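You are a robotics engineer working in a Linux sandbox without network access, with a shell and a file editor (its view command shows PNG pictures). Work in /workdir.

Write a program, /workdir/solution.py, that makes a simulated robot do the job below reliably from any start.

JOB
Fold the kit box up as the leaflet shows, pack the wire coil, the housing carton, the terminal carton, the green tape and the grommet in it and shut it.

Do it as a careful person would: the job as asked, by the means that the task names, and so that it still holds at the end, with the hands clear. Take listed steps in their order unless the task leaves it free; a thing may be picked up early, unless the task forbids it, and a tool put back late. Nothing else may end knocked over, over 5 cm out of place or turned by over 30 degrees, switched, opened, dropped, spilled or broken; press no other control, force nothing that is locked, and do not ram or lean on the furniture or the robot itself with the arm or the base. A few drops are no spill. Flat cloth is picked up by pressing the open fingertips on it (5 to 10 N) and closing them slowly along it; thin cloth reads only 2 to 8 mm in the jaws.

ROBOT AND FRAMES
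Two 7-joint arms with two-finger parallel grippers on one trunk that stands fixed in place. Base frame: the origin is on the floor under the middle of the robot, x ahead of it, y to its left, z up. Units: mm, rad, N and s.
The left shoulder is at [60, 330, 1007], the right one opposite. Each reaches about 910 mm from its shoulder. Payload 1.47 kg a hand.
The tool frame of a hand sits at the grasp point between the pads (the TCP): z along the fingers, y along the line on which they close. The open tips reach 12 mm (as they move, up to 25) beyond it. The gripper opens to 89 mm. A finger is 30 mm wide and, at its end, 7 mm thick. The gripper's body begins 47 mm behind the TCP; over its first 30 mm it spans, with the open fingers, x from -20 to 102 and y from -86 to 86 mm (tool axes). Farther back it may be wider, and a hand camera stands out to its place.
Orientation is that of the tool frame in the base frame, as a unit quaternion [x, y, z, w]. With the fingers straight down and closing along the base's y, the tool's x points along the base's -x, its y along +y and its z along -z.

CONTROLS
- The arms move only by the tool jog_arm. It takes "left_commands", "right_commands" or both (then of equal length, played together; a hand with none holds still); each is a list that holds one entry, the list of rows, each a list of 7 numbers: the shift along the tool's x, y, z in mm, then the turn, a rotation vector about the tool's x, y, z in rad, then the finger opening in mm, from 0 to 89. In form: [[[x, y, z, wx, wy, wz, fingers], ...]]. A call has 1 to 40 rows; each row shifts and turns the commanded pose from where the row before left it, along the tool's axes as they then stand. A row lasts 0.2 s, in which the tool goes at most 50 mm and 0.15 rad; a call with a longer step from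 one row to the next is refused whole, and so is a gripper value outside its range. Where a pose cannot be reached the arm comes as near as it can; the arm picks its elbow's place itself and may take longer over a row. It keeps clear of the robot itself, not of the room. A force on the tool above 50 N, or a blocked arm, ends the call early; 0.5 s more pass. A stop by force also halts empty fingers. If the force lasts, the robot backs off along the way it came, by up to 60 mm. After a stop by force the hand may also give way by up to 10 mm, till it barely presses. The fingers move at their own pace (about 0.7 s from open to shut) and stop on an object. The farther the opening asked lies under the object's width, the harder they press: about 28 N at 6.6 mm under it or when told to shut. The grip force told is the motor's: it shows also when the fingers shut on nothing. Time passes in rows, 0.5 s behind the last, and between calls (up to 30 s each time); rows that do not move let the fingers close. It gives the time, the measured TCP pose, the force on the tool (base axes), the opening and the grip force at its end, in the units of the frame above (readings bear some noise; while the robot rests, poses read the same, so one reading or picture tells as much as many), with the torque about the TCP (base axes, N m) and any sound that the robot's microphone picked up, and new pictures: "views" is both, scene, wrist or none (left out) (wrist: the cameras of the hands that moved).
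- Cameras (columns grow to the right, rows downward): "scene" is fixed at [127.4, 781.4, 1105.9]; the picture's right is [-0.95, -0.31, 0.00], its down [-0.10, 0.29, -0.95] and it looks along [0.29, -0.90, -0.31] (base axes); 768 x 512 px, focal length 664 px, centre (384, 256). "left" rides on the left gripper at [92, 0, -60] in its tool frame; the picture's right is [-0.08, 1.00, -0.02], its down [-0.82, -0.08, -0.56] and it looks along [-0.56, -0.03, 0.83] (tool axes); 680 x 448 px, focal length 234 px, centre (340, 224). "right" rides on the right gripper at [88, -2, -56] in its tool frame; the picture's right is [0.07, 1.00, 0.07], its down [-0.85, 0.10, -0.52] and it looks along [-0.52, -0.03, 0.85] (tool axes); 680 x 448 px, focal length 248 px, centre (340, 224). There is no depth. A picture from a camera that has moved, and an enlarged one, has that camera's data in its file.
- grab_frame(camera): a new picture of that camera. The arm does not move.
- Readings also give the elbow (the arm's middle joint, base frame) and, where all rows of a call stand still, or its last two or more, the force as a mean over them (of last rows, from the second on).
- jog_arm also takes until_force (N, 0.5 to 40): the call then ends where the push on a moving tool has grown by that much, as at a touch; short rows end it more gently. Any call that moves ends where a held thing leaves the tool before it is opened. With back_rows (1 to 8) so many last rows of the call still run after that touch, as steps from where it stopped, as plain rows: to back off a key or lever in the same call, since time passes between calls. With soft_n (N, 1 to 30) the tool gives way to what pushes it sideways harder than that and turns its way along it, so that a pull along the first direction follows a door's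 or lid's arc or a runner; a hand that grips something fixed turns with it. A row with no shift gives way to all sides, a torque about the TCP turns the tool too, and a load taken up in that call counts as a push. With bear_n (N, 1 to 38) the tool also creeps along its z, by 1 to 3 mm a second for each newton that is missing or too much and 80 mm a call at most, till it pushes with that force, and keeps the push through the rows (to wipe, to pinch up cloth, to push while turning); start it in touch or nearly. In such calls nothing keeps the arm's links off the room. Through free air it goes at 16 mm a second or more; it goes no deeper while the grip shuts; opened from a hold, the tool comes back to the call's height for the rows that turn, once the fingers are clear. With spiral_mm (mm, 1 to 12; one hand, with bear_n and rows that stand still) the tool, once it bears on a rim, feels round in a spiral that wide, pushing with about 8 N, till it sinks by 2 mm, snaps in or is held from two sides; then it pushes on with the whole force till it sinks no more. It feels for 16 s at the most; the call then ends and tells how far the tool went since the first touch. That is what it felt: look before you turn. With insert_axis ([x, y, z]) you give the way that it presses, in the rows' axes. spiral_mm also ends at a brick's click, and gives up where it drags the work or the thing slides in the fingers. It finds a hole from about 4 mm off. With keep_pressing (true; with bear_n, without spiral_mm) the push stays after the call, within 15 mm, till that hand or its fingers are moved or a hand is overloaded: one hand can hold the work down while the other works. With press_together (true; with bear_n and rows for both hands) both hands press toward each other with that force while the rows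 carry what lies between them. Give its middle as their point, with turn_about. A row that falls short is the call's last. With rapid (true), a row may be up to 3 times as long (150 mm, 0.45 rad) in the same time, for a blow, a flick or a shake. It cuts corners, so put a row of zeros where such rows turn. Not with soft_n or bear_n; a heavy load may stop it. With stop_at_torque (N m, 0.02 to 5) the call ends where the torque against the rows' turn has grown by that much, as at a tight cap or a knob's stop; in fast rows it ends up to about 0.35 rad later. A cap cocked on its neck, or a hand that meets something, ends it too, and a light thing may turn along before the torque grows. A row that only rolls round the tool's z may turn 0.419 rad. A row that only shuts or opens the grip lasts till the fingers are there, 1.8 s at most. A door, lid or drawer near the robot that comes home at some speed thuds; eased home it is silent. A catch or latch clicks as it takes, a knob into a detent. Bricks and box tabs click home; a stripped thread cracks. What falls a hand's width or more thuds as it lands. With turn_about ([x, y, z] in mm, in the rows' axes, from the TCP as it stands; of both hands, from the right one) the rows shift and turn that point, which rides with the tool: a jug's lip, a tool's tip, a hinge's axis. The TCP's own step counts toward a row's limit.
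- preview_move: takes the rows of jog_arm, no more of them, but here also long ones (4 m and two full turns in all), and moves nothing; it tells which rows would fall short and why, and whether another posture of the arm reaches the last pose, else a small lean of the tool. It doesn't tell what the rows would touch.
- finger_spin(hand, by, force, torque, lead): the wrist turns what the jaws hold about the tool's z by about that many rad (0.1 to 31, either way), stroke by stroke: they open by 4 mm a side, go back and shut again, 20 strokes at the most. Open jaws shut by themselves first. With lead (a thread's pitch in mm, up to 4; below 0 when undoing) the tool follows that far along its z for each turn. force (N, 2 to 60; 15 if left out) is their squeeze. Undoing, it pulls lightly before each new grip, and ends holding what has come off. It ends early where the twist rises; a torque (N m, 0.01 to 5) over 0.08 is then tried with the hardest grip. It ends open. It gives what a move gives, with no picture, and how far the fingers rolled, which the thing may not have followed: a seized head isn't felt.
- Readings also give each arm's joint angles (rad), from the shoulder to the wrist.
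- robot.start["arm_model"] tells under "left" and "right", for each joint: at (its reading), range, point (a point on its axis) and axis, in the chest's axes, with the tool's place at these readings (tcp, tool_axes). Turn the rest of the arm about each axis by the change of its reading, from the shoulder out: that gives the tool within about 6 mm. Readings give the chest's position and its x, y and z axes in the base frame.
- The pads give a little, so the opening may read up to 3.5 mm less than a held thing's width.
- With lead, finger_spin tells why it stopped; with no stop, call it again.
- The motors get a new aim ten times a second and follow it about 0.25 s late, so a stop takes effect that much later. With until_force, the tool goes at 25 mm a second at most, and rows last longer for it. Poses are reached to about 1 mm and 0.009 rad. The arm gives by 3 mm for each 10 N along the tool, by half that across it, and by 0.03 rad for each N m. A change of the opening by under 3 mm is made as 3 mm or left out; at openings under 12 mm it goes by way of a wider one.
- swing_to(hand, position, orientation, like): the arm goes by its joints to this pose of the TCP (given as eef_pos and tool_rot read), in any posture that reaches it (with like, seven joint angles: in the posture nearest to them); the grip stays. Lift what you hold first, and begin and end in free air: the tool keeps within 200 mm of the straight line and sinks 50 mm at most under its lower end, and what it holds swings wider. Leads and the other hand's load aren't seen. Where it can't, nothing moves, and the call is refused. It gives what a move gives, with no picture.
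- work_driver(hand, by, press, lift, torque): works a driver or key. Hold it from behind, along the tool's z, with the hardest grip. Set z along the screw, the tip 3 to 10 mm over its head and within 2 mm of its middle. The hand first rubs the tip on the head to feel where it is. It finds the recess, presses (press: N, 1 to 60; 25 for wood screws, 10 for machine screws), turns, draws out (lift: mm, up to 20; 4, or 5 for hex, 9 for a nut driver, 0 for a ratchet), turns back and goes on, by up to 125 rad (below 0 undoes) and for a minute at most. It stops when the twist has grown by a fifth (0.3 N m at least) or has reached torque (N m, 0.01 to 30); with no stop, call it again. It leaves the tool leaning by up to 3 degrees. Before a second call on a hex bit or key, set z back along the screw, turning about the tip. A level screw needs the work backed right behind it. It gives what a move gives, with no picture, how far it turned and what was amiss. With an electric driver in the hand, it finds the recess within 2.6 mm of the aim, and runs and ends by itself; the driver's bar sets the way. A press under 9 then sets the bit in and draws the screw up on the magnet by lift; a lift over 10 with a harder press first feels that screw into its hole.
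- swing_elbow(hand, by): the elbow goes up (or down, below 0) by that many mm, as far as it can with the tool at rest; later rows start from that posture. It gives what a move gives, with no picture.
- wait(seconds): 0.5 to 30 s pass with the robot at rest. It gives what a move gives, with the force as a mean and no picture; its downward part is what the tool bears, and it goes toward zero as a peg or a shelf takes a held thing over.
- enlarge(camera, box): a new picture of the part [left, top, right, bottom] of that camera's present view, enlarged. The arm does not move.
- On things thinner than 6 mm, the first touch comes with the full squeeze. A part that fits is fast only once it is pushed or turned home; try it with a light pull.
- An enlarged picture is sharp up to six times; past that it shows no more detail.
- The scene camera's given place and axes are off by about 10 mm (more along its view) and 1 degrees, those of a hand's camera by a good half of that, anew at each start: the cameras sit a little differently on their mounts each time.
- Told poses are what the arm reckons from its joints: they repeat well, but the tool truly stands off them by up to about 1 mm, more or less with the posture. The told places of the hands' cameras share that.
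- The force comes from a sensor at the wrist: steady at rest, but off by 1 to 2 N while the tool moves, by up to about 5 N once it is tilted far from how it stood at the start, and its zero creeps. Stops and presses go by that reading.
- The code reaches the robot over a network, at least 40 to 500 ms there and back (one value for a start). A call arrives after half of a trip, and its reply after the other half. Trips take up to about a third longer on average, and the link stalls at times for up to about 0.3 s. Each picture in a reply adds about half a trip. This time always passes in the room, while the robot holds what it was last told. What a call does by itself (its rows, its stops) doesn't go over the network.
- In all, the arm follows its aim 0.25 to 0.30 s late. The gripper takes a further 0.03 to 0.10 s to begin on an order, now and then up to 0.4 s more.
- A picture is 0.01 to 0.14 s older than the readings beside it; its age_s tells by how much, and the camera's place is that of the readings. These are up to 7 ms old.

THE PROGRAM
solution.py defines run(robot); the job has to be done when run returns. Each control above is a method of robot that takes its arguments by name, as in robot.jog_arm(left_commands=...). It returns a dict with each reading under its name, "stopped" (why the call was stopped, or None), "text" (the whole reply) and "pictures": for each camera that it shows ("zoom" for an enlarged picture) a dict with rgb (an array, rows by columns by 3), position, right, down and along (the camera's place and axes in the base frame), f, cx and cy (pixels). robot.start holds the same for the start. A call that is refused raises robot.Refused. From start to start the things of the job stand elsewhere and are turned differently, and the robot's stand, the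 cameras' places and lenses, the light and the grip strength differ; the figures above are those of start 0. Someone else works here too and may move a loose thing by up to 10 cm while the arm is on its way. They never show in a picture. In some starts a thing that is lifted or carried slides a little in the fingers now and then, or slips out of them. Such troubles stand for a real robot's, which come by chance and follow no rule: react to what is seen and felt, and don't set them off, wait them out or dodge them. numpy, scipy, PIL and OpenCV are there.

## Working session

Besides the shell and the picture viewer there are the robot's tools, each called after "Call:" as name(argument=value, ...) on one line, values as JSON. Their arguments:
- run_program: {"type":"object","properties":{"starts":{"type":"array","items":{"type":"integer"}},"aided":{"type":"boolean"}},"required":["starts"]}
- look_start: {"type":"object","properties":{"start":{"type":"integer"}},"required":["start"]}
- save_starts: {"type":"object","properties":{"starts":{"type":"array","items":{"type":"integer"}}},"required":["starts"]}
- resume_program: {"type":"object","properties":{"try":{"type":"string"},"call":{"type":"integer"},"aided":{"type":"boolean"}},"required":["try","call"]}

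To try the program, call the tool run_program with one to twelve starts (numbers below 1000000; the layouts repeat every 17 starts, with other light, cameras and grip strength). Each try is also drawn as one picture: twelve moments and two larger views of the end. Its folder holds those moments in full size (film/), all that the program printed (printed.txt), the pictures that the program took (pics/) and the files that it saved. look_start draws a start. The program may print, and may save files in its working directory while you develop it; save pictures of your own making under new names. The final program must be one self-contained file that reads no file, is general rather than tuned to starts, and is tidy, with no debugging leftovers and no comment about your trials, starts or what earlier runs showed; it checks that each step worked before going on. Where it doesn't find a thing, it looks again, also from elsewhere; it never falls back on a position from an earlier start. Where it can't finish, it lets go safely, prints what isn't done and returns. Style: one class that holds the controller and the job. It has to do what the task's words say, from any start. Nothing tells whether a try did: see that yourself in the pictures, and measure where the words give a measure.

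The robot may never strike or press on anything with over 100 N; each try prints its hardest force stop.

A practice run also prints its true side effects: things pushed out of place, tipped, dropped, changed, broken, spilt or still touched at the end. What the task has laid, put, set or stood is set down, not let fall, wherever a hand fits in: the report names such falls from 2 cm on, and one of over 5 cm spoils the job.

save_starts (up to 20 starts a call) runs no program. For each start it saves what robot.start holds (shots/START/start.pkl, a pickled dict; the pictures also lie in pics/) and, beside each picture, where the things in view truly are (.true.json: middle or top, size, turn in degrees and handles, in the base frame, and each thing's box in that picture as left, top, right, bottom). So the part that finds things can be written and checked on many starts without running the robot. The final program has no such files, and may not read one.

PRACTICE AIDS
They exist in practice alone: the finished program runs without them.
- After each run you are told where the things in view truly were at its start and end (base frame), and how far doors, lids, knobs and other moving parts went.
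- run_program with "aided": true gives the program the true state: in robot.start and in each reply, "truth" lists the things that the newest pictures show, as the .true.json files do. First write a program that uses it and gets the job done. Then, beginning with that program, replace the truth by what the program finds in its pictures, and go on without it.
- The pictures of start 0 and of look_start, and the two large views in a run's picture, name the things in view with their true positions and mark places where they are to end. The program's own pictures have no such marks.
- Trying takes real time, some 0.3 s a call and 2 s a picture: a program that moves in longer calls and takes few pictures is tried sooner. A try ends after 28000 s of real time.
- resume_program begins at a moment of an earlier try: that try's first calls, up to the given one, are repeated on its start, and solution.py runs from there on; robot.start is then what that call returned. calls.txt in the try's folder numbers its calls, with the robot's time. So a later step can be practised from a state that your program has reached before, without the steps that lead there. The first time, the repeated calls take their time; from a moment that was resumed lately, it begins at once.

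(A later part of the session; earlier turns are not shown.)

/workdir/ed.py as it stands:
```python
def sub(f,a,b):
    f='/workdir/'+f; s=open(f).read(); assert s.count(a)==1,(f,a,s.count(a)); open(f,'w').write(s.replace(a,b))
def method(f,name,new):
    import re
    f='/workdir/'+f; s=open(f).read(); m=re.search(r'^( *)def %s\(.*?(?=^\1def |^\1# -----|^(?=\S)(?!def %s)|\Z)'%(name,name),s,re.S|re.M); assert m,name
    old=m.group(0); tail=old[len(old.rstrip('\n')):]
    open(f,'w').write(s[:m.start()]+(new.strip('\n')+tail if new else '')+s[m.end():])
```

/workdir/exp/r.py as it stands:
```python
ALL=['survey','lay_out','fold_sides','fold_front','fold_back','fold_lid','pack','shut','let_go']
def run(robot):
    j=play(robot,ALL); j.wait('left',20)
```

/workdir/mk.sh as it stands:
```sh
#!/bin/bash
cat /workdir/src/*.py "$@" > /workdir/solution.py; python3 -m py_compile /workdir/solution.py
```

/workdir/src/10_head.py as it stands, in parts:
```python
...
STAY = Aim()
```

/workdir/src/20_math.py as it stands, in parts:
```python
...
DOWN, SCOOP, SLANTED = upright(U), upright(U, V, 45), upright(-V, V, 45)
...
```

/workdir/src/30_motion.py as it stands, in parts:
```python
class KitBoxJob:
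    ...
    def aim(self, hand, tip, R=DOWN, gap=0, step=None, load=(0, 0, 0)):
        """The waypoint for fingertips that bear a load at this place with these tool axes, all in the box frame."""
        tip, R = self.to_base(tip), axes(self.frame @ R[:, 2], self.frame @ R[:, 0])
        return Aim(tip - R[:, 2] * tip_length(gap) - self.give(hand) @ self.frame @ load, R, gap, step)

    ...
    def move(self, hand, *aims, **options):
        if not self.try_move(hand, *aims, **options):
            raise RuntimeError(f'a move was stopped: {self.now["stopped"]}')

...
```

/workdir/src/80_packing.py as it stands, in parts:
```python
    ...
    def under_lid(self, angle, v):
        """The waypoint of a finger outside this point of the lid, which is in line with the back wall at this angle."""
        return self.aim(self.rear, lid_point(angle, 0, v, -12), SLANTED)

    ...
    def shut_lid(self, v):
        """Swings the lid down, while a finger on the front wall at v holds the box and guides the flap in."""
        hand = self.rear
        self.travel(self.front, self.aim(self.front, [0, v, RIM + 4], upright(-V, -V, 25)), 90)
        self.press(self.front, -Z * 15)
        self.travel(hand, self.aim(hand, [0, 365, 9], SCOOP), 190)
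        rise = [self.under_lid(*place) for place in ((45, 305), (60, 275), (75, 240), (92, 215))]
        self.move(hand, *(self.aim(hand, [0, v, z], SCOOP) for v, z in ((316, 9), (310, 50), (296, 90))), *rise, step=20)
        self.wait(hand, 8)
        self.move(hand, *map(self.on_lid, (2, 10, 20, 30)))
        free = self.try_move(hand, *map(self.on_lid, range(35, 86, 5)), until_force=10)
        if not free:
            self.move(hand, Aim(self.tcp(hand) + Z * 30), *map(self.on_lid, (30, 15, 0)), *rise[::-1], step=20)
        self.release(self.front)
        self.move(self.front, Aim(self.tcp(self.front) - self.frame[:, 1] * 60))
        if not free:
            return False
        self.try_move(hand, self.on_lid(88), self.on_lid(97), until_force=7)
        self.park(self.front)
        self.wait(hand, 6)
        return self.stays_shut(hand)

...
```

```bash
cd /workdir && python3 - <<'EOF'
from ed import *
sub('src/80_packing.py','''        rise = [self.under_lid(*place) for place in ((45, 305), (60, 275), (75, 240), (92, 215))]
        self.move(hand, *(self.aim(hand, [0, v, z], SCOOP) for v, z in ((316, 9), (310, 50), (296, 90))), *rise, step=20)
''','''        scoop = [self.aim(hand, [0, v, z], SCOOP, step=13) for v, z in ((316, 9), (316, 9), (315, 50), (301, 90))]
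        rise = [self.under_lid(*place) for place in ((45, 307), (60, 275), (75, 240), (92, 215))]
        self.move(hand, STAY, *scoop, *rise, step=20)
''')
EOF
./mk.sh exp/h.py exp/r.py
```

```text
(no output)
```

Call:
run_program(starts=[37,40,42,45,46,47,48,49,50,51], aided=true)

```text
start 37: the program ran to its end; ended at 771 s after 319 calls; force stops 0; side effects: none; picture: runs/063_start37/film.png
truly, at the start (base frame, mm): kit box middle [632.0, -16.0, 739.0], turned 14.0 degrees; wire coil middle [782.0, -339.0, 746.0]; kit box inside top [632.0, -14.0, 741.0], turned 14.0 degrees; housing carton middle [647.0, 395.0, 754.0], turned -138.0 degrees; terminal carton middle [592.0, -336.0, 751.0], turned -95.0 degrees; green tape middle [503.0, -273.0, 747.0], turned -140.0 degrees; grommet middle [424.0, 349.0, 750.0], turned 51.0 degrees; kit box left lid wing middle [470.0, 194.0, 739.0], turned to 0.0 degrees (shut 90.0, open 0.0); kit box left back ear middle [489.0, 75.0, 739.0], turned to 0.0 degrees (shut 90.0, open 0.0); kit box left front ear middle [548.0, -163.0, 739.0], turned to -0.0 degrees (shut 90.0, open 0.0); kit box left side middle [518.0, -44.0, 739.0], turned to 0.0 degrees (shut 90.0, open 0.0); kit box lid middle [575.0, 217.0, 739.0], turned to 0.0 degrees (shut 90.0, open 0.0); kit box back wall middle [603.0, 103.0, 739.0], turned to -0.0 degrees (shut 90.0, open 0.0); kit box lid flap middle [548.0, 326.0, 739.0], turned to 0.0 degrees (shut 90.0, open 0.0); kit box front wall middle [661.0, -135.0, 739.0], turned to -0.0 degrees (shut 90.0, open 0.0); kit box wall top middle [668.0, -163.0, 739.0], turned to -0.0 degrees (shut 90.0, open 0.0)
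truly, at the end (base frame, mm): kit box middle [526.0, 43.0, 739.0], turned 6.0 degrees; kit box inside top [526.0, 45.0, 741.0], turned 6.0 degrees; kit box back wall middle [516.0, 140.0, 765.0], turned to 87.4 degrees (shut 90.0, open 0.0); kit box left back ear middle [454.0, 130.0, 765.0], turned to 89.5 degrees (shut 90.0, open 0.0); kit box lid middle [525.0, 50.0, 793.0], turned to 91.0 degrees (shut 90.0, open 0.0); kit box wall top middle [536.0, -50.0, 790.0], turned to 89.2 degrees (shut 90.0, open 0.0); kit box front wall middle [536.0, -53.0, 765.0], turned to 89.4 degrees (shut 90.0, open 0.0)
truly, parts that move: kit box left lid wing turns from 90 (shut) to 0 (open) degrees: 0 at the start, 0 to 147.9 on the way, 88.1 at the end; kit box left back ear turns from 90 (shut) to 0 (open) degrees: 0 at the start, -38.2 to 156.3 on the way, 89.5 at the end; kit box left front ear turns from 90 (shut) to 0 (open) degrees: -0 at the start, -38.3 to 153.5 on the way, 89.6 at the end; kit box left side turns from 90 (shut) to 0 (open) degrees: 0 at the start, 0 to 149.1 on the way, 90.2 at the end; kit box lid turns from 90 (shut) to 0 (open) degrees: 0 at the start, -1.8 to 92.2 on the way, 91 at the end; kit box back wall turns from 90 (shut) to 0 (open) degrees: -0 at the start, -0 to 87.5 on the way, 87.4 at the end; kit box lid flap turns from 90 (shut) to 0 (open) degrees: 0 at the start, -32.1 to 137.9 on the way, 88.4 at the end; kit box front wall turns from 90 (shut) to 0 (open) degrees: -0 at the start, -0 to 90.4 on the way, 89.4 at the end
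survey:33 lay_out:82 fold_sides:118 fold_front:158 fold_back:182 fold_lid:202 pack:282 shut:315 let_go:318 elbow -395

start 40: the program ran to its end; ended at 663 s after 272 calls; force stops 0; side effects: none; picture: runs/063_start40/film.png
truly, at the start (base frame, mm): kit box middle [480.0, -121.0, 743.0], turned -10.0 degrees; wire coil middle [689.0, -197.0, 750.0]; kit box inside top [480.0, -119.0, 744.0], turned -10.0 degrees; housing carton middle [555.0, 379.0, 756.0], turned 58.0 degrees; terminal carton middle [589.0, -448.0, 755.0], turned 42.0 degrees; green tape middle [369.0, -362.0, 750.0], turned 28.0 degrees; grommet middle [632.0, 497.0, 754.0], turned 156.0 degrees; kit box left lid wing middle [418.0, 137.0, 743.0], turned to 0.0 degrees (shut 90.0, open 0.0); kit box lid middle [522.0, 114.0, 743.0], turned to 0.0 degrees (shut 90.0, open 0.0); kit box left back ear middle [386.0, 20.0, 743.0], turned to 0.0 degrees (shut 90.0, open 0.0); kit box back wall middle [502.0, -1.0, 743.0], turned to -0.0 degrees (shut 90.0, open 0.0); kit box left front ear middle [343.0, -221.0, 743.0], turned to -0.0 degrees (shut 90.0, open 0.0); kit box front wall middle [458.0, -241.0, 743.0], turned to -0.0 degrees (shut 90.0, open 0.0); kit box wall top middle [453.0, -270.0, 743.0], turned to -0.0 degrees (shut 90.0, open 0.0); kit box inner wall middle [448.0, -298.0, 743.0], turned to 0.0 degrees (shut 90.0, open 0.0); kit box lid flap middle [542.0, 225.0, 743.0], turned to 0.0 degrees (shut 90.0, open 0.0)
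truly, at the end (base frame, mm): kit box inside top [465.0, -103.0, 744.0], turned 0.0 degrees; kit box wall top middle [464.0, -198.0, 794.0], turned to 92.1 degrees (shut 90.0, open 0.0); kit box front wall middle [464.0, -202.0, 768.0], turned to 89.5 degrees (shut 90.0, open 0.0); kit box inner wall middle [464.0, -194.0, 768.0], turned to 87.1 degrees (shut 90.0, open 0.0); kit box lid flap middle [464.0, -191.0, 766.0], turned to 87.6 degrees (shut 90.0, open 0.0); kit box lid middle [465.0, -99.0, 791.0], turned to 92.5 degrees (shut 90.0, open 0.0); kit box right lid wing middle [552.0, -102.0, 770.0], turned to 88.3 degrees (shut 90.0, open 0.0); kit box right side middle [556.0, -105.0, 768.0], turned to 90.0 degrees (shut 90.0, open 0.0); kit box left lid wing middle [377.0, -102.0, 770.0], turned to 88.0 degrees (shut 90.0, open 0.0); kit box left side middle [373.0, -104.0, 768.0], turned to 89.9 degrees (shut 90.0, open 0.0)
truly, parts that move: kit box left lid wing turns from 90 (shut) to 0 (open) degrees: 0 at the start, 0 to 147.1 on the way, 88 at the end; kit box lid turns from 90 (shut) to 0 (open) degrees: 0 at the start, -1.6 to 92.5 on the way, 92.5 at the end; kit box left back ear turns from 90 (shut) to 0 (open) degrees: 0 at the start, -35 to 152.7 on the way, 89.6 at the end; kit box back wall turns from 90 (shut) to 0 (open) degrees: -0 at the start, -0 to 89.5 on the way, 89.5 at the end; kit box left front ear turns from 90 (shut) to 0 (open) degrees: -0 at the start, -35.1 to 154.3 on the way, 89.6 at the end; kit box front wall turns from 90 (shut) to 0 (open) degrees: -0 at the start, -0 to 90.5 on the way, 89.5 at the end; kit box wall top turns from 90 (shut) to 0 (open) degrees: -0 at the start, -0 to 97.5 on the way, 92.1 at the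 end; kit box inner wall turns from 90 (shut) to 0 (open) degrees: 0 at the start, 0 to 108.7 on the way, 87.1 at the end
survey:32 lay_out:45 fold_sides:80 fold_front:119 fold_back:143 fold_lid:164 pack:246 shut:268 let_go:271 elbow -439

start 42: the program ran to its end; ended at 761 s after 337 calls; force stops 0; side effects: none; picture: runs/063_start42/film.png
truly, at the start (base frame, mm): kit box middle [621.0, 25.0, 740.0], turned 50.0 degrees; wire coil middle [732.0, -230.0, 748.0]; kit box inside top [619.0, 26.0, 742.0], turned 50.0 degrees; housing carton middle [656.0, 462.0, 753.0], turned -53.0 degrees; terminal carton middle [494.0, 496.0, 752.0], turned 165.0 degrees; green tape middle [592.0, -418.0, 748.0], turned -101.0 degrees; grommet middle [584.0, -265.0, 753.0], turned -11.0 degrees; kit box right lid wing middle [505.0, 263.0, 740.0], turned to 0.0 degrees (shut 90.0, open 0.0); kit box lid middle [438.0, 180.0, 740.0], turned to -0.0 degrees (shut 90.0, open 0.0); kit box lid flap middle [353.0, 252.0, 740.0], turned to 0.0 degrees (shut 90.0, open 0.0); kit box right back ear middle [604.0, 193.0, 740.0], turned to 0.0 degrees (shut 90.0, open 0.0); kit box left side middle [545.0, -65.0, 740.0], turned to 0.0 degrees (shut 90.0, open 0.0); kit box back wall middle [528.0, 104.0, 740.0], turned to -0.0 degrees (shut 90.0, open 0.0); kit box left back ear middle [452.0, 14.0, 740.0], turned to 0.0 degrees (shut 90.0, open 0.0); kit box left lid wing middle [366.0, 100.0, 740.0], turned to 0.0 degrees (shut 90.0, open 0.0); kit box left front ear middle [638.0, -144.0, 740.0], turned to -0.0 degrees (shut 90.0, open 0.0)
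truly, at the end (base frame, mm): kit box middle [540.0, 81.0, 740.0], turned 9.0 degrees; kit box back wall middle [525.0, 177.0, 766.0], turned to 87.5 degrees (shut 90.0, open 0.0); kit box left back ear middle [464.0, 164.0, 766.0], turned to 89.5 degrees (shut 90.0, open 0.0); kit box lid middle [539.0, 88.0, 792.0], turned to 92.2 degrees (shut 90.0, open 0.0); kit box left lid wing middle [453.0, 71.0, 772.0], turned to 88.5 degrees (shut 90.0, open 0.0); kit box right lid wing middle [626.0, 97.0, 772.0], turned to 88.1 degrees (shut 90.0, open 0.0); kit box left side middle [450.0, 67.0, 766.0], turned to 90.5 degrees (shut 90.0, open 0.0); spray bottle middle [862.0, 398.0, 874.0], turned -99.0 degrees; kit box right side middle [630.0, 94.0, 766.0], turned to 90.6 degrees (shut 90.0, open 0.0)
truly, parts that move: kit box right lid wing turns from 90 (shut) to 0 (open) degrees: 0 at the start, 0 to 147.9 on the way, 88.1 at the end; kit box lid turns from 90 (shut) to 0 (open) degrees: -0 at the start, -1.7 to 92.6 on the way, 92.2 at the end; kit box lid flap turns from 90 (shut) to 0 (open) degrees: 0 at the start, -31 to 137.7 on the way, 87.4 at the end; kit box right back ear turns from 90 (shut) to 0 (open) degrees: 0 at the start, -46.5 to 154.6 on the way, 89.5 at the end; kit box left side turns from 90 (shut) to 0 (open) degrees: 0 at the start, 0 to 151 on the way, 90.5 at the end; kit box back wall turns from 90 (shut) to 0 (open) degrees: -0 at the start, -0 to 87.5 on the way, 87.5 at the end; kit box left back ear turns from 90 (shut) to 0 (open) degrees: 0 at the start, -45.7 to 153.8 on the way, 89.5 at the end; kit box left lid wing turns from 90 (shut) to 0 (open) degrees: 0 at the start, 0 to 148.7 on the way, 88.5 at the end
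survey:33 lay_out:83 fold_sides:118 fold_front:158 fold_back:182 fold_lid:202 pack:310 shut:333 let_go:336 elbow -362

start 45: the program ran to its end; ended at 770 s after 302 calls; force stops 0; side effects: none; picture: runs/063_start45/film.png
truly, at the start (base frame, mm): kit box middle [457.0, -83.0, 739.0], turned -10.0 degrees; wire coil middle [693.0, -482.0, 745.0]; kit box inside top [458.0, -81.0, 740.0], turned -10.0 degrees; housing carton middle [404.0, -389.0, 751.0], turned -161.0 degrees; terminal carton middle [503.0, -369.0, 750.0], turned 25.0 degrees; green tape middle [423.0, 374.0, 747.0], turned -114.0 degrees; grommet middle [379.0, 298.0, 750.0], turned -173.0 degrees; kit box inner wall middle [425.0, -260.0, 739.0], turned to 0.0 degrees (shut 90.0, open 0.0); spray bottle middle [399.0, -587.0, 872.0], turned -38.0 degrees; kit box back wall middle [479.0, 37.0, 739.0], turned to -0.0 degrees (shut 90.0, open 0.0); kit box wall top middle [430.0, -232.0, 739.0], turned to -0.0 degrees (shut 90.0, open 0.0); kit box right front ear middle [551.0, -225.0, 739.0], turned to -0.0 degrees (shut 90.0, open 0.0); kit box lid middle [500.0, 152.0, 739.0], turned to 0.0 degrees (shut 90.0, open 0.0); kit box left back ear middle [364.0, 58.0, 739.0], turned to 0.0 degrees (shut 90.0, open 0.0); kit box front wall middle [435.0, -203.0, 739.0], turned to -0.0 degrees (shut 90.0, open 0.0); kit box left lid wing middle [396.0, 175.0, 739.0], turned to 0.0 degrees (shut 90.0, open 0.0)
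truly, at the end (base frame, mm): kit box middle [428.0, -66.0, 739.0], turned -2.0 degrees; kit box inside top [428.0, -64.0, 740.0], turned -2.0 degrees; housing carton middle [474.0, -20.0, 754.0], turned -92.0 degrees; terminal carton middle [380.0, -113.0, 753.0], turned -1.0 degrees; green tape middle [392.0, -52.0, 750.0], turned 121.0 degrees; grommet middle [407.0, 0.0, 753.0], turned 90.0 degrees; kit box wall top middle [426.0, -159.0, 790.0], turned to 91.4 degrees (shut 90.0, open 0.0); kit box front wall middle [426.0, -163.0, 765.0], turned to 89.5 degrees (shut 90.0, open 0.0); kit box inner wall middle [426.0, -156.0, 765.0], turned to 87.8 degrees (shut 90.0, open 0.0); kit box lid middle [432.0, 75.0, 868.0], turned to 36.3 degrees (shut 90.0, open 0.0); kit box lid flap middle [432.0, 64.0, 964.0], turned to 82.0 degrees (shut 90.0, open 0.0); kit box right lid wing middle [519.0, 53.0, 873.0], turned to 88.2 degrees (shut 90.0, open 0.0); kit box left lid wing middle [344.0, 58.0, 873.0], turned to 88.3 degrees (shut 90.0, open 0.0); kit box right side middle [520.0, -68.0, 765.0], turned to 90.4 degrees (shut 90.0, open 0.0); kit box back wall middle [432.0, 48.0, 758.0], turned to 47.6 degrees (shut 90.0, open 0.0); kit box left side middle [337.0, -63.0, 765.0], turned to 90.4 degrees (shut 90.0, open 0.0)
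truly, parts that move: kit box inner wall turns from 90 (shut) to 0 (open) degrees: 0 at the start, 0 to 109 on the way, 87.8 at the end; kit box back wall turns from 90 (shut) to 0 (open) degrees: -0 at the start, -0 to 86.9 on the way, 47.6 at the end; kit box wall top turns from 90 (shut) to 0 (open) degrees: -0 at the start, -0 to 97.4 on the way, 91.4 at the end; kit box right front ear turns from 90 (shut) to 0 (open) degrees: -0 at the start, -43.9 to 152.6 on the way, 89.6 at the end; kit box lid turns from 90 (shut) to 0 (open) degrees: 0 at the start, -2 to 70.3 on the way, 36.3 at the end; kit box left back ear turns from 90 (shut) to 0 (open) degrees: 0 at the start, -37.7 to 155 on the way, 87.3 at the end; kit box front wall turns from 90 (shut) to 0 (open) degrees: -0 at the start, -0 to 90.5 on the way, 89.5 at the end; kit box left lid wing turns from 90 (shut) to 0 (open) degrees: 0 at the start, 0 to 148.3 on the way, 88.3 at the end
FAILED 301 RuntimeError('the lid did not shut') ['shut']
survey:32 lay_out:59 fold_sides:92 fold_front:131 fold_back:155 fold_lid:175 pack:258 elbow -509

start 46: the program ran to its end; ended at 748 s after 334 calls; force stops 0; side effects: none; picture: runs/063_start46/film.png
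truly, at the start (base frame, mm): kit box middle [536.0, -253.0, 737.0], turned 13.0 degrees; wire coil middle [345.0, -465.0, 745.0]; kit box inside top [535.0, -252.0, 739.0], turned 13.0 degrees; housing carton middle [602.0, 209.0, 750.0], turned -44.0 degrees; terminal carton middle [444.0, -530.0, 749.0], turned -37.0 degrees; green tape middle [588.0, -518.0, 745.0], turned 155.0 degrees; grommet middle [760.0, 51.0, 749.0], turned -28.0 degrees; kit box lid middle [483.0, -20.0, 737.0], turned to 0.0 degrees (shut 90.0, open 0.0); kit box left lid wing middle [377.0, -41.0, 737.0], turned to 0.0 degrees (shut 90.0, open 0.0); kit box lid flap middle [458.0, 89.0, 737.0], turned to 0.0 degrees (shut 90.0, open 0.0); kit box right lid wing middle [586.0, 7.0, 737.0], turned to 0.0 degrees (shut 90.0, open 0.0); kit box back wall middle [509.0, -134.0, 737.0], turned to -0.0 degrees (shut 90.0, open 0.0); kit box left back ear middle [395.0, -161.0, 737.0], turned to 0.0 degrees (shut 90.0, open 0.0); kit box right back ear middle [623.0, -109.0, 737.0], turned to 0.0 degrees (shut 90.0, open 0.0); kit box left front ear middle [449.0, -399.0, 737.0], turned to -0.0 degrees (shut 90.0, open 0.0); kit box left side middle [422.0, -280.0, 737.0], turned to 0.0 degrees (shut 90.0, open 0.0)
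truly, at the end (base frame, mm): kit box middle [473.0, -124.0, 737.0], turned -2.0 degrees; kit box inside top [474.0, -122.0, 739.0], turned -2.0 degrees; kit box wall top middle [470.0, -218.0, 788.0], turned to 91.4 degrees (shut 90.0, open 0.0); kit box lid flap middle [470.0, -209.0, 770.0], turned to 87.9 degrees (shut 90.0, open 0.0); kit box front wall middle [470.0, -221.0, 763.0], turned to 89.4 degrees (shut 90.0, open 0.0); kit box inner wall middle [470.0, -214.0, 763.0], turned to 87.8 degrees (shut 90.0, open 0.0); kit box lid middle [474.0, -117.0, 790.0], turned to 91.6 degrees (shut 90.0, open 0.0); kit box right lid wing middle [561.0, -124.0, 770.0], turned to 88.3 degrees (shut 90.0, open 0.0); kit box right side middle [565.0, -128.0, 763.0], turned to 89.9 degrees (shut 90.0, open 0.0); spray bottle middle [808.0, 314.0, 871.0], turned -46.0 degrees; kit box left lid wing middle [386.0, -118.0, 770.0], turned to 88.4 degrees (shut 90.0, open 0.0); kit box left side middle [382.0, -121.0, 763.0], turned to 90.5 degrees (shut 90.0, open 0.0); box leaflet middle [842.0, -314.0, 869.0], turned -105.0 degrees
truly, parts that move: kit box lid turns from 90 (shut) to 0 (open) degrees: 0 at the start, -1.8 to 92.4 on the way, 91.6 at the end; kit box left lid wing turns from 90 (shut) to 0 (open) degrees: 0 at the start, 0 to 148.6 on the way, 88.4 at the end; kit box lid flap turns from 90 (shut) to 0 (open) degrees: 0 at the start, -29.9 to 137.7 on the way, 87.9 at the end; kit box right lid wing turns from 90 (shut) to 0 (open) degrees: 0 at the start, 0 to 148.4 on the way, 88.3 at the end; kit box back wall turns from 90 (shut) to 0 (open) degrees: -0 at the start, -0 to 87.4 on the way, 87.4 at the end; kit box left back ear turns from 90 (shut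) to 0 (open) degrees: 0 at the start, -43.9 to 154.1 on the way, 89.5 at the end; kit box right back ear turns from 90 (shut) to 0 (open) degrees: 0 at the start, -56.5 to 159.2 on the way, 89.4 at the end; kit box left front ear turns from 90 (shut) to 0 (open) degrees: -0 at the start, -43.9 to 151.9 on the way, 89.6 at the end
survey:32 lay_out:79 fold_sides:115 fold_front:154 fold_back:178 fold_lid:198 pack:307 shut:329 let_go:333 elbow -400

start 47: the program ran to its end; ended at 897 s after 335 calls; force stops 0; side effects: none; picture: runs/063_start47/film.png
truly, at the start (base frame, mm): kit box middle [619.0, 151.0, 746.0], turned 174.0 degrees; wire coil middle [726.0, -273.0, 753.0]; kit box inside top [619.0, 150.0, 747.0], turned 174.0 degrees; housing carton middle [430.0, 286.0, 759.0], turned -70.0 degrees; terminal carton middle [598.0, 488.0, 757.0], turned -14.0 degrees; green tape middle [662.0, -431.0, 753.0], turned 104.0 degrees; grommet middle [540.0, -267.0, 758.0], turned -113.0 degrees; kit box front wall middle [632.0, 273.0, 746.0], turned to -0.0 degrees (shut 90.0, open 0.0); kit box wall top middle [635.0, 302.0, 746.0], turned to -0.0 degrees (shut 90.0, open 0.0); kit box right front ear middle [516.0, 286.0, 746.0], turned to -0.0 degrees (shut 90.0, open 0.0); kit box right lid wing middle [487.0, -79.0, 746.0], turned to 0.0 degrees (shut 90.0, open 0.0); kit box right side middle [503.0, 164.0, 746.0], turned to 0.0 degrees (shut 90.0, open 0.0); kit box inner wall middle [638.0, 330.0, 746.0], turned to 0.0 degrees (shut 90.0, open 0.0); kit box lid flap middle [582.0, -198.0, 746.0], turned to 0.0 degrees (shut 90.0, open 0.0); kit box left front ear middle [749.0, 261.0, 746.0], turned to -0.0 degrees (shut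 90.0, open 0.0); kit box lid middle [594.0, -87.0, 746.0], turned to 0.0 degrees (shut 90.0, open 0.0)
truly, at the end (base frame, mm): kit box middle [510.0, 116.0, 746.0], turned 177.0 degrees; wire coil middle [548.0, 149.0, 756.0]; kit box inside top [510.0, 115.0, 747.0], turned 177.0 degrees; housing carton middle [552.0, 66.0, 762.0], turned -93.0 degrees; terminal carton middle [467.0, 167.0, 760.0], turned -3.0 degrees; green tape middle [472.0, 108.0, 756.0], turned -164.0 degrees; grommet middle [484.0, 53.0, 761.0], turned -27.0 degrees; kit box wall top middle [514.0, 210.0, 797.0], turned to 86.9 degrees (shut 90.0, open 0.0); kit box front wall middle [514.0, 213.0, 771.0], turned to 89.5 degrees (shut 90.0, open 0.0); kit box inner wall middle [514.0, 206.0, 772.0], turned to 92.2 degrees (shut 90.0, open 0.0); kit box lid middle [503.0, -21.0, 875.0], turned to 37.9 degrees (shut 90.0, open 0.0); kit box lid flap middle [504.0, -7.0, 971.0], turned to 81.8 degrees (shut 90.0, open 0.0); kit box right lid wing middle [417.0, 3.0, 880.0], turned to 88.1 degrees (shut 90.0, open 0.0); kit box left lid wing middle [591.0, -5.0, 880.0], turned to 88.6 degrees (shut 90.0, open 0.0); kit box left side middle [601.0, 112.0, 771.0], turned to 90.8 degrees (shut 90.0, open 0.0); kit box back wall middle [504.0, 3.0, 765.0], turned to 48.1 degrees (shut 90.0, open 0.0)
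truly, parts that move: kit box front wall turns from 90 (shut) to 0 (open) degrees: -0 at the start, -0 to 90.5 on the way, 89.5 at the end; kit box wall top turns from 90 (shut) to 0 (open) degrees: -0 at the start, -0 to 90.4 on the way, 86.9 at the end; kit box right front ear turns from 90 (shut) to 0 (open) degrees: -0 at the start, -42.8 to 152.4 on the way, 89.6 at the end; kit box right lid wing turns from 90 (shut) to 0 (open) degrees: 0 at the start, -0.1 to 147.8 on the way, 88.1 at the end; kit box right side turns from 90 (shut) to 0 (open) degrees: 0 at the start, 0 to 150.1 on the way, 90.4 at the end; kit box inner wall turns from 90 (shut) to 0 (open) degrees: 0 at the start, 0 to 109 on the way, 92.2 at the end; kit box lid flap turns from 90 (shut) to 0 (open) degrees: 0 at the start, -30.6 to 137.6 on the way, 81.8 at the end; kit box left front ear turns from 90 (shut) to 0 (open) degrees: -0 at the start, -60.5 to 153.5 on the way, 89.6 at the end
FAILED 334 RuntimeError('the lid did not shut') ['shut']
survey:34 lay_out:74 fold_sides:110 fold_front:149 fold_back:173 fold_lid:193 pack:291 elbow -461

start 48: the program ran to its end; ended at 803 s after 292 calls; force stops 0; side effects: none; picture: runs/063_start48/film.png
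truly, at the start (base frame, mm): kit box middle [519.0, -129.0, 737.0], turned 11.0 degrees; wire coil middle [743.0, -302.0, 744.0]; kit box inside top [518.0, -128.0, 739.0], turned 11.0 degrees; housing carton middle [486.0, 390.0, 751.0], turned -69.0 degrees; terminal carton middle [545.0, -482.0, 749.0], turned -146.0 degrees; green tape middle [391.0, -397.0, 746.0], turned 91.0 degrees; grommet middle [602.0, 238.0, 749.0], turned 69.0 degrees; kit box lid middle [472.0, 105.0, 737.0], turned to 0.0 degrees (shut 90.0, open 0.0); kit box lid flap middle [450.0, 216.0, 737.0], turned to 0.0 degrees (shut 90.0, open 0.0); kit box left lid wing middle [366.0, 88.0, 737.0], turned to 0.0 degrees (shut 90.0, open 0.0); kit box inner wall middle [554.0, -305.0, 737.0], turned to 0.0 degrees (shut 90.0, open 0.0); kit box wall top middle [548.0, -278.0, 737.0], turned to -0.0 degrees (shut 90.0, open 0.0); kit box front wall middle [542.0, -249.0, 737.0], turned to -0.0 degrees (shut 90.0, open 0.0); kit box left front ear middle [428.0, -272.0, 737.0], turned to -0.0 degrees (shut 90.0, open 0.0); kit box right lid wing middle [576.0, 130.0, 737.0], turned to 0.0 degrees (shut 90.0, open 0.0); kit box back wall middle [495.0, -9.0, 737.0], turned to -0.0 degrees (shut 90.0, open 0.0)
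truly, at the end (base frame, mm): kit box middle [492.0, -114.0, 737.0], turned 4.0 degrees; housing carton middle [531.0, -64.0, 754.0], turned -86.0 degrees; terminal carton middle [450.0, -164.0, 752.0], turned -175.0 degrees; green tape middle [453.0, -108.0, 749.0], turned 173.0 degrees; grommet middle [466.0, -51.0, 752.0], turned 15.0 degrees; kit box wall top middle [499.0, -208.0, 788.0], turned to 92.2 degrees (shut 90.0, open 0.0); kit box front wall middle [499.0, -211.0, 763.0], turned to 89.5 degrees (shut 90.0, open 0.0); kit box inner wall middle [498.0, -204.0, 763.0], turned to 87.0 degrees (shut 90.0, open 0.0); kit box lid middle [482.0, 8.0, 868.0], turned to 44.5 degrees (shut 90.0, open 0.0); kit box lid flap middle [485.0, -21.0, 960.0], turned to 81.6 degrees (shut 90.0, open 0.0); kit box left lid wing middle [396.0, -19.0, 869.0], turned to 87.2 degrees (shut 90.0, open 0.0); kit box right lid wing middle [572.0, -6.0, 869.0], turned to 87.3 degrees (shut 90.0, open 0.0); kit box right side middle [583.0, -108.0, 763.0], turned to 90.4 degrees (shut 90.0, open 0.0); kit box back wall middle [483.0, -2.0, 757.0], turned to 50.0 degrees (shut 90.0, open 0.0); kit box left side middle [401.0, -121.0, 763.0], turned to 90.4 degrees (shut 90.0, open 0.0); kit box right back ear middle [547.0, -15.0, 762.0], turned to 87.5 degrees (shut 90.0, open 0.0)
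truly, parts that move: kit box lid turns from 90 (shut) to 0 (open) degrees: 0 at the start, -1.7 to 76.4 on the way, 44.5 at the end; kit box lid flap turns from 90 (shut) to 0 (open) degrees: 0 at the start, -29.8 to 137.4 on the way, 81.6 at the end; kit box left lid wing turns from 90 (shut) to 0 (open) degrees: 0 at the start, 0 to 148.3 on the way, 87.2 at the end; kit box inner wall turns from 90 (shut) to 0 (open) degrees: 0 at the start, 0 to 108.7 on the way, 87 at the end; kit box wall top turns from 90 (shut) to 0 (open) degrees: -0 at the start, -0 to 97.1 on the way, 92.2 at the end; kit box front wall turns from 90 (shut) to 0 (open) degrees: -0 at the start, -0 to 90.5 on the way, 89.5 at the end; kit box left front ear turns from 90 (shut) to 0 (open) degrees: -0 at the start, -42.9 to 155.7 on the way, 89.6 at the end; kit box right lid wing turns from 90 (shut) to 0 (open) degrees: 0 at the start, 0 to 148.4 on the way, 87.3 at the end
FAILED 291 RuntimeError('the lid did not shut') ['shut']
survey:33 lay_out:46 fold_sides:82 fold_front:121 fold_back:145 fold_lid:166 pack:248 elbow -460

start 49: the program ran to its end; ended at 781 s after 308 calls; force stops 0; side effects: none; picture: runs/063_start49/film.png
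truly, at the start (base frame, mm): kit box middle [511.0, -156.0, 747.0], turned -6.0 degrees; wire coil middle [481.0, -417.0, 754.0]; kit box inside top [511.0, -154.0, 748.0], turned -6.0 degrees; housing carton middle [499.0, 319.0, 761.0], turned -54.0 degrees; terminal carton middle [474.0, -532.0, 759.0], turned 135.0 degrees; green tape middle [725.0, -414.0, 755.0], turned 110.0 degrees; grommet middle [379.0, 48.0, 759.0], turned -92.0 degrees; kit box left lid wing middle [430.0, 97.0, 747.0], turned to 0.0 degrees (shut 90.0, open 0.0); kit box left back ear middle [408.0, -22.0, 747.0], turned to 0.0 degrees (shut 90.0, open 0.0); kit box lid middle [536.0, 82.0, 747.0], turned to 0.0 degrees (shut 90.0, open 0.0); kit box back wall middle [524.0, -34.0, 747.0], turned to -0.0 degrees (shut 90.0, open 0.0); kit box inner wall middle [492.0, -334.0, 747.0], turned to 0.0 degrees (shut 90.0, open 0.0); kit box wall top middle [495.0, -306.0, 747.0], turned to -0.0 degrees (shut 90.0, open 0.0); kit box front wall middle [498.0, -277.0, 747.0], turned to -0.0 degrees (shut 90.0, open 0.0); kit box lid flap middle [548.0, 194.0, 747.0], turned to 0.0 degrees (shut 90.0, open 0.0); kit box right front ear middle [615.0, -290.0, 747.0], turned to -0.0 degrees (shut 90.0, open 0.0)
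truly, at the end (base frame, mm): kit box middle [473.0, -117.0, 747.0], turned 2.0 degrees; kit box wall top middle [477.0, -210.0, 798.0], turned to 88.6 degrees (shut 90.0, open 0.0); kit box lid flap middle [476.0, -202.0, 787.0], turned to 89.4 degrees (shut 90.0, open 0.0); kit box front wall middle [477.0, -213.0, 773.0], turned to 89.4 degrees (shut 90.0, open 0.0); kit box inner wall middle [477.0, -206.0, 773.0], turned to 90.6 degrees (shut 90.0, open 0.0); kit box lid middle [473.0, -109.0, 803.0], turned to 89.5 degrees (shut 90.0, open 0.0); kit box left lid wing middle [385.0, -117.0, 783.0], turned to 88.3 degrees (shut 90.0, open 0.0); kit box right lid wing middle [560.0, -110.0, 783.0], turned to 88.1 degrees (shut 90.0, open 0.0); kit box left side middle [382.0, -120.0, 773.0], turned to 90.3 degrees (shut 90.0, open 0.0); kit box right side middle [564.0, -113.0, 773.0], turned to 90.4 degrees (shut 90.0, open 0.0)
truly, parts that move: kit box left lid wing turns from 90 (shut) to 0 (open) degrees: 0 at the start, -0.1 to 148.5 on the way, 88.3 at the end; kit box left back ear turns from 90 (shut) to 0 (open) degrees: 0 at the start, -44.2 to 155.3 on the way, 89.5 at the end; kit box lid turns from 90 (shut) to 0 (open) degrees: 0 at the start, -1.7 to 92.5 on the way, 89.5 at the end; kit box back wall turns from 90 (shut) to 0 (open) degrees: -0 at the start, -0 to 87.3 on the way, 87.3 at the end; kit box inner wall turns from 90 (shut) to 0 (open) degrees: 0 at the start, 0 to 109.1 on the way, 90.6 at the end; kit box wall top turns from 90 (shut) to 0 (open) degrees: -0 at the start, -0 to 91 on the way, 88.6 at the end; kit box front wall turns from 90 (shut) to 0 (open) degrees: -0 at the start, -0 to 90.5 on the way, 89.4 at the end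; kit box lid flap turns from 90 (shut) to 0 (open) degrees: 0 at the start, -30.5 to 137.6 on the way, 89.4 at the end
survey:32 lay_out:69 fold_sides:105 fold_front:144 fold_back:168 fold_lid:188 pack:271 shut:303 let_go:307 elbow -545

start 50: the program ran to its end; ended at 897 s after 341 calls; force stops 0; side effects: none; picture: runs/063_start50/film.png
truly, at the start (base frame, mm): kit box middle [611.0, 30.0, 743.0], turned -7.0 degrees; wire coil middle [495.0, -406.0, 749.0]; kit box inside top [612.0, 32.0, 744.0], turned -7.0 degrees; housing carton middle [528.0, -311.0, 756.0], turned -113.0 degrees; terminal carton middle [632.0, 476.0, 755.0], turned -125.0 degrees; green tape middle [663.0, -335.0, 750.0], turned 132.0 degrees; grommet middle [477.0, 353.0, 755.0], turned -81.0 degrees; kit box left back ear middle [511.0, 166.0, 743.0], turned to 0.0 degrees (shut 90.0, open 0.0); kit box left side middle [495.0, 45.0, 743.0], turned to 0.0 degrees (shut 90.0, open 0.0); kit box left front ear middle [480.0, -76.0, 743.0], turned to -0.0 degrees (shut 90.0, open 0.0); kit box inner wall middle [588.0, -148.0, 743.0], turned to 0.0 degrees (shut 90.0, open 0.0); kit box wall top middle [592.0, -120.0, 743.0], turned to -0.0 degrees (shut 90.0, open 0.0); kit box left lid wing middle [536.0, 284.0, 743.0], turned to 0.0 degrees (shut 90.0, open 0.0); kit box back wall middle [627.0, 151.0, 743.0], turned to -0.0 degrees (shut 90.0, open 0.0); kit box front wall middle [596.0, -91.0, 743.0], turned to -0.0 degrees (shut 90.0, open 0.0); kit box lid middle [642.0, 267.0, 743.0], turned to 0.0 degrees (shut 90.0, open 0.0)
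truly, at the end (base frame, mm): kit box inside top [535.0, -94.0, 744.0], turned -5.0 degrees; kit box back wall middle [544.0, 1.0, 768.0], turned to 87.6 degrees (shut 90.0, open 0.0); kit box lid middle [535.0, -89.0, 790.0], turned to 94.4 degrees (shut 90.0, open 0.0); kit box left lid wing middle [448.0, -84.0, 770.0], turned to 88.2 degrees (shut 90.0, open 0.0); kit box left side middle [444.0, -88.0, 768.0], turned to 89.8 degrees (shut 90.0, open 0.0); kit box right lid wing middle [623.0, -100.0, 770.0], turned to 88.0 degrees (shut 90.0, open 0.0); kit box right side middle [626.0, -105.0, 768.0], turned to 90.4 degrees (shut 90.0, open 0.0); kit box wall top middle [526.0, -189.0, 794.0], turned to 90.7 degrees (shut 90.0, open 0.0); kit box lid flap middle [527.0, -181.0, 766.0], turned to 85.3 degrees (shut 90.0, open 0.0); kit box inner wall middle [526.0, -185.0, 769.0], turned to 88.5 degrees (shut 90.0, open 0.0); kit box front wall middle [526.0, -193.0, 768.0], turned to 89.4 degrees (shut 90.0, open 0.0); box leaflet middle [892.0, 33.0, 874.0], turned -89.0 degrees; spray bottle middle [854.0, -458.0, 876.0], turned -1.0 degrees
truly, parts that move: kit box left back ear turns from 90 (shut) to 0 (open) degrees: 0 at the start, -34.9 to 155.8 on the way, 89.5 at the end; kit box left side turns from 90 (shut) to 0 (open) degrees: 0 at the start, 0 to 148.3 on the way, 89.8 at the end; kit box left front ear turns from 90 (shut) to 0 (open) degrees: -0 at the start, -34.9 to 154.1 on the way, 89.6 at the end; kit box inner wall turns from 90 (shut) to 0 (open) degrees: 0 at the start, 0 to 109.1 on the way, 88.5 at the end; kit box wall top turns from 90 (shut) to 0 (open) degrees: -0 at the start, -0 to 96.8 on the way, 90.7 at the end; kit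 box left lid wing turns from 90 (shut) to 0 (open) degrees: 0 at the start, -0.2 to 148.3 on the way, 88.2 at the end; kit box back wall turns from 90 (shut) to 0 (open) degrees: -0 at the start, -0 to 87.6 on the way, 87.6 at the end; kit box front wall turns from 90 (shut) to 0 (open) degrees: -0 at the start, -0 to 90.4 on the way, 89.4 at the end
FAILED 340 RuntimeError('the lid did not shut') ['shut']
survey:33 lay_out:69 fold_sides:104 fold_front:143 fold_back:167 fold_lid:187 pack:270 elbow -386

start 51: the program ran to its end; ended at 740 s after 317 calls; force stops 0; side effects: none; picture: runs/063_start51/film.png
truly, at the start (base frame, mm): kit box middle [412.0, -158.0, 746.0], turned 0.0 degrees; wire coil middle [481.0, -420.0, 752.0]; kit box inside top [412.0, -156.0, 747.0], turned 0.0 degrees; housing carton middle [346.0, 311.0, 759.0], turned 56.0 degrees; terminal carton middle [435.0, -504.0, 758.0], turned -115.0 degrees; green tape middle [451.0, 292.0, 754.0], turned 120.0 degrees; grommet middle [533.0, -551.0, 757.0], turned 47.0 degrees; kit box lid middle [413.0, 81.0, 746.0], turned to 0.0 degrees (shut 90.0, open 0.0); kit box back wall middle [413.0, -36.0, 746.0], turned to -0.0 degrees (shut 90.0, open 0.0); kit box left lid wing middle [306.0, 85.0, 746.0], turned to 0.0 degrees (shut 90.0, open 0.0); kit box left back ear middle [296.0, -35.0, 746.0], turned to 0.0 degrees (shut 90.0, open 0.0); kit box right lid wing middle [520.0, 84.0, 746.0], turned to 0.0 degrees (shut 90.0, open 0.0); kit box right back ear middle [530.0, -37.0, 746.0], turned to 0.0 degrees (shut 90.0, open 0.0); kit box lid flap middle [414.0, 194.0, 746.0], turned to 0.0 degrees (shut 90.0, open 0.0); kit box left side middle [295.0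, -157.0, 746.0], turned to 0.0 degrees (shut 90.0, open 0.0); kit box right side middle [529.0, -158.0, 746.0], turned to 0.0 degrees (shut 90.0, open 0.0)
truly, at the end (base frame, mm): kit box inside top [431.0, -127.0, 747.0], turned -7.0 degrees; kit box wall top middle [419.0, -221.0, 797.0], turned to 89.7 degrees (shut 90.0, open 0.0); kit box front wall middle [418.0, -225.0, 771.0], turned to 89.4 degrees (shut 90.0, open 0.0); kit box inner wall middle [419.0, -218.0, 772.0], turned to 89.5 degrees (shut 90.0, open 0.0); kit box lid flap middle [420.0, -214.0, 769.0], turned to 87.4 degrees (shut 90.0, open 0.0); kit box lid middle [432.0, -123.0, 794.0], turned to 92.7 degrees (shut 90.0, open 0.0); kit box right side middle [521.0, -141.0, 771.0], turned to 90.6 degrees (shut 90.0, open 0.0); kit box right lid wing middle [518.0, -137.0, 773.0], turned to 88.6 degrees (shut 90.0, open 0.0); box leaflet middle [780.0, -213.0, 877.0], turned -95.0 degrees; kit box left lid wing middle [344.0, -115.0, 773.0], turned to 88.2 degrees (shut 90.0, open 0.0); kit box left side middle [340.0, -117.0, 771.0], turned to 89.5 degrees (shut 90.0, open 0.0)
truly, parts that move: kit box lid turns from 90 (shut) to 0 (open) degrees: 0 at the start, -2 to 92.7 on the way, 92.7 at the end; kit box back wall turns from 90 (shut) to 0 (open) degrees: -0 at the start, -0 to 89.3 on the way, 89.3 at the end; kit box left lid wing turns from 90 (shut) to 0 (open) degrees: 0 at the start, -0.1 to 148.4 on the way, 88.2 at the end; kit box left back ear turns from 90 (shut) to 0 (open) degrees: 0 at the start, -27.9 to 157.2 on the way, 89.6 at the end; kit box right lid wing turns from 90 (shut) to 0 (open) degrees: 0 at the start, 0 to 148.9 on the way, 88.6 at the end; kit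 box right back ear turns from 90 (shut) to 0 (open) degrees: 0 at the start, -54.8 to 156.6 on the way, 89.6 at the end; kit box lid flap turns from 90 (shut) to 0 (open) degrees: 0 at the start, -29.9 to 137.5 on the way, 87.4 at the end; kit box left side turns from 90 (shut) to 0 (open) degrees: 0 at the start, 0 to 147 on the way, 89.5 at the end
survey:31 lay_out:74 fold_sides:110 fold_front:149 fold_back:173 fold_lid:193 pack:291 shut:313 let_go:316 elbow -387
```

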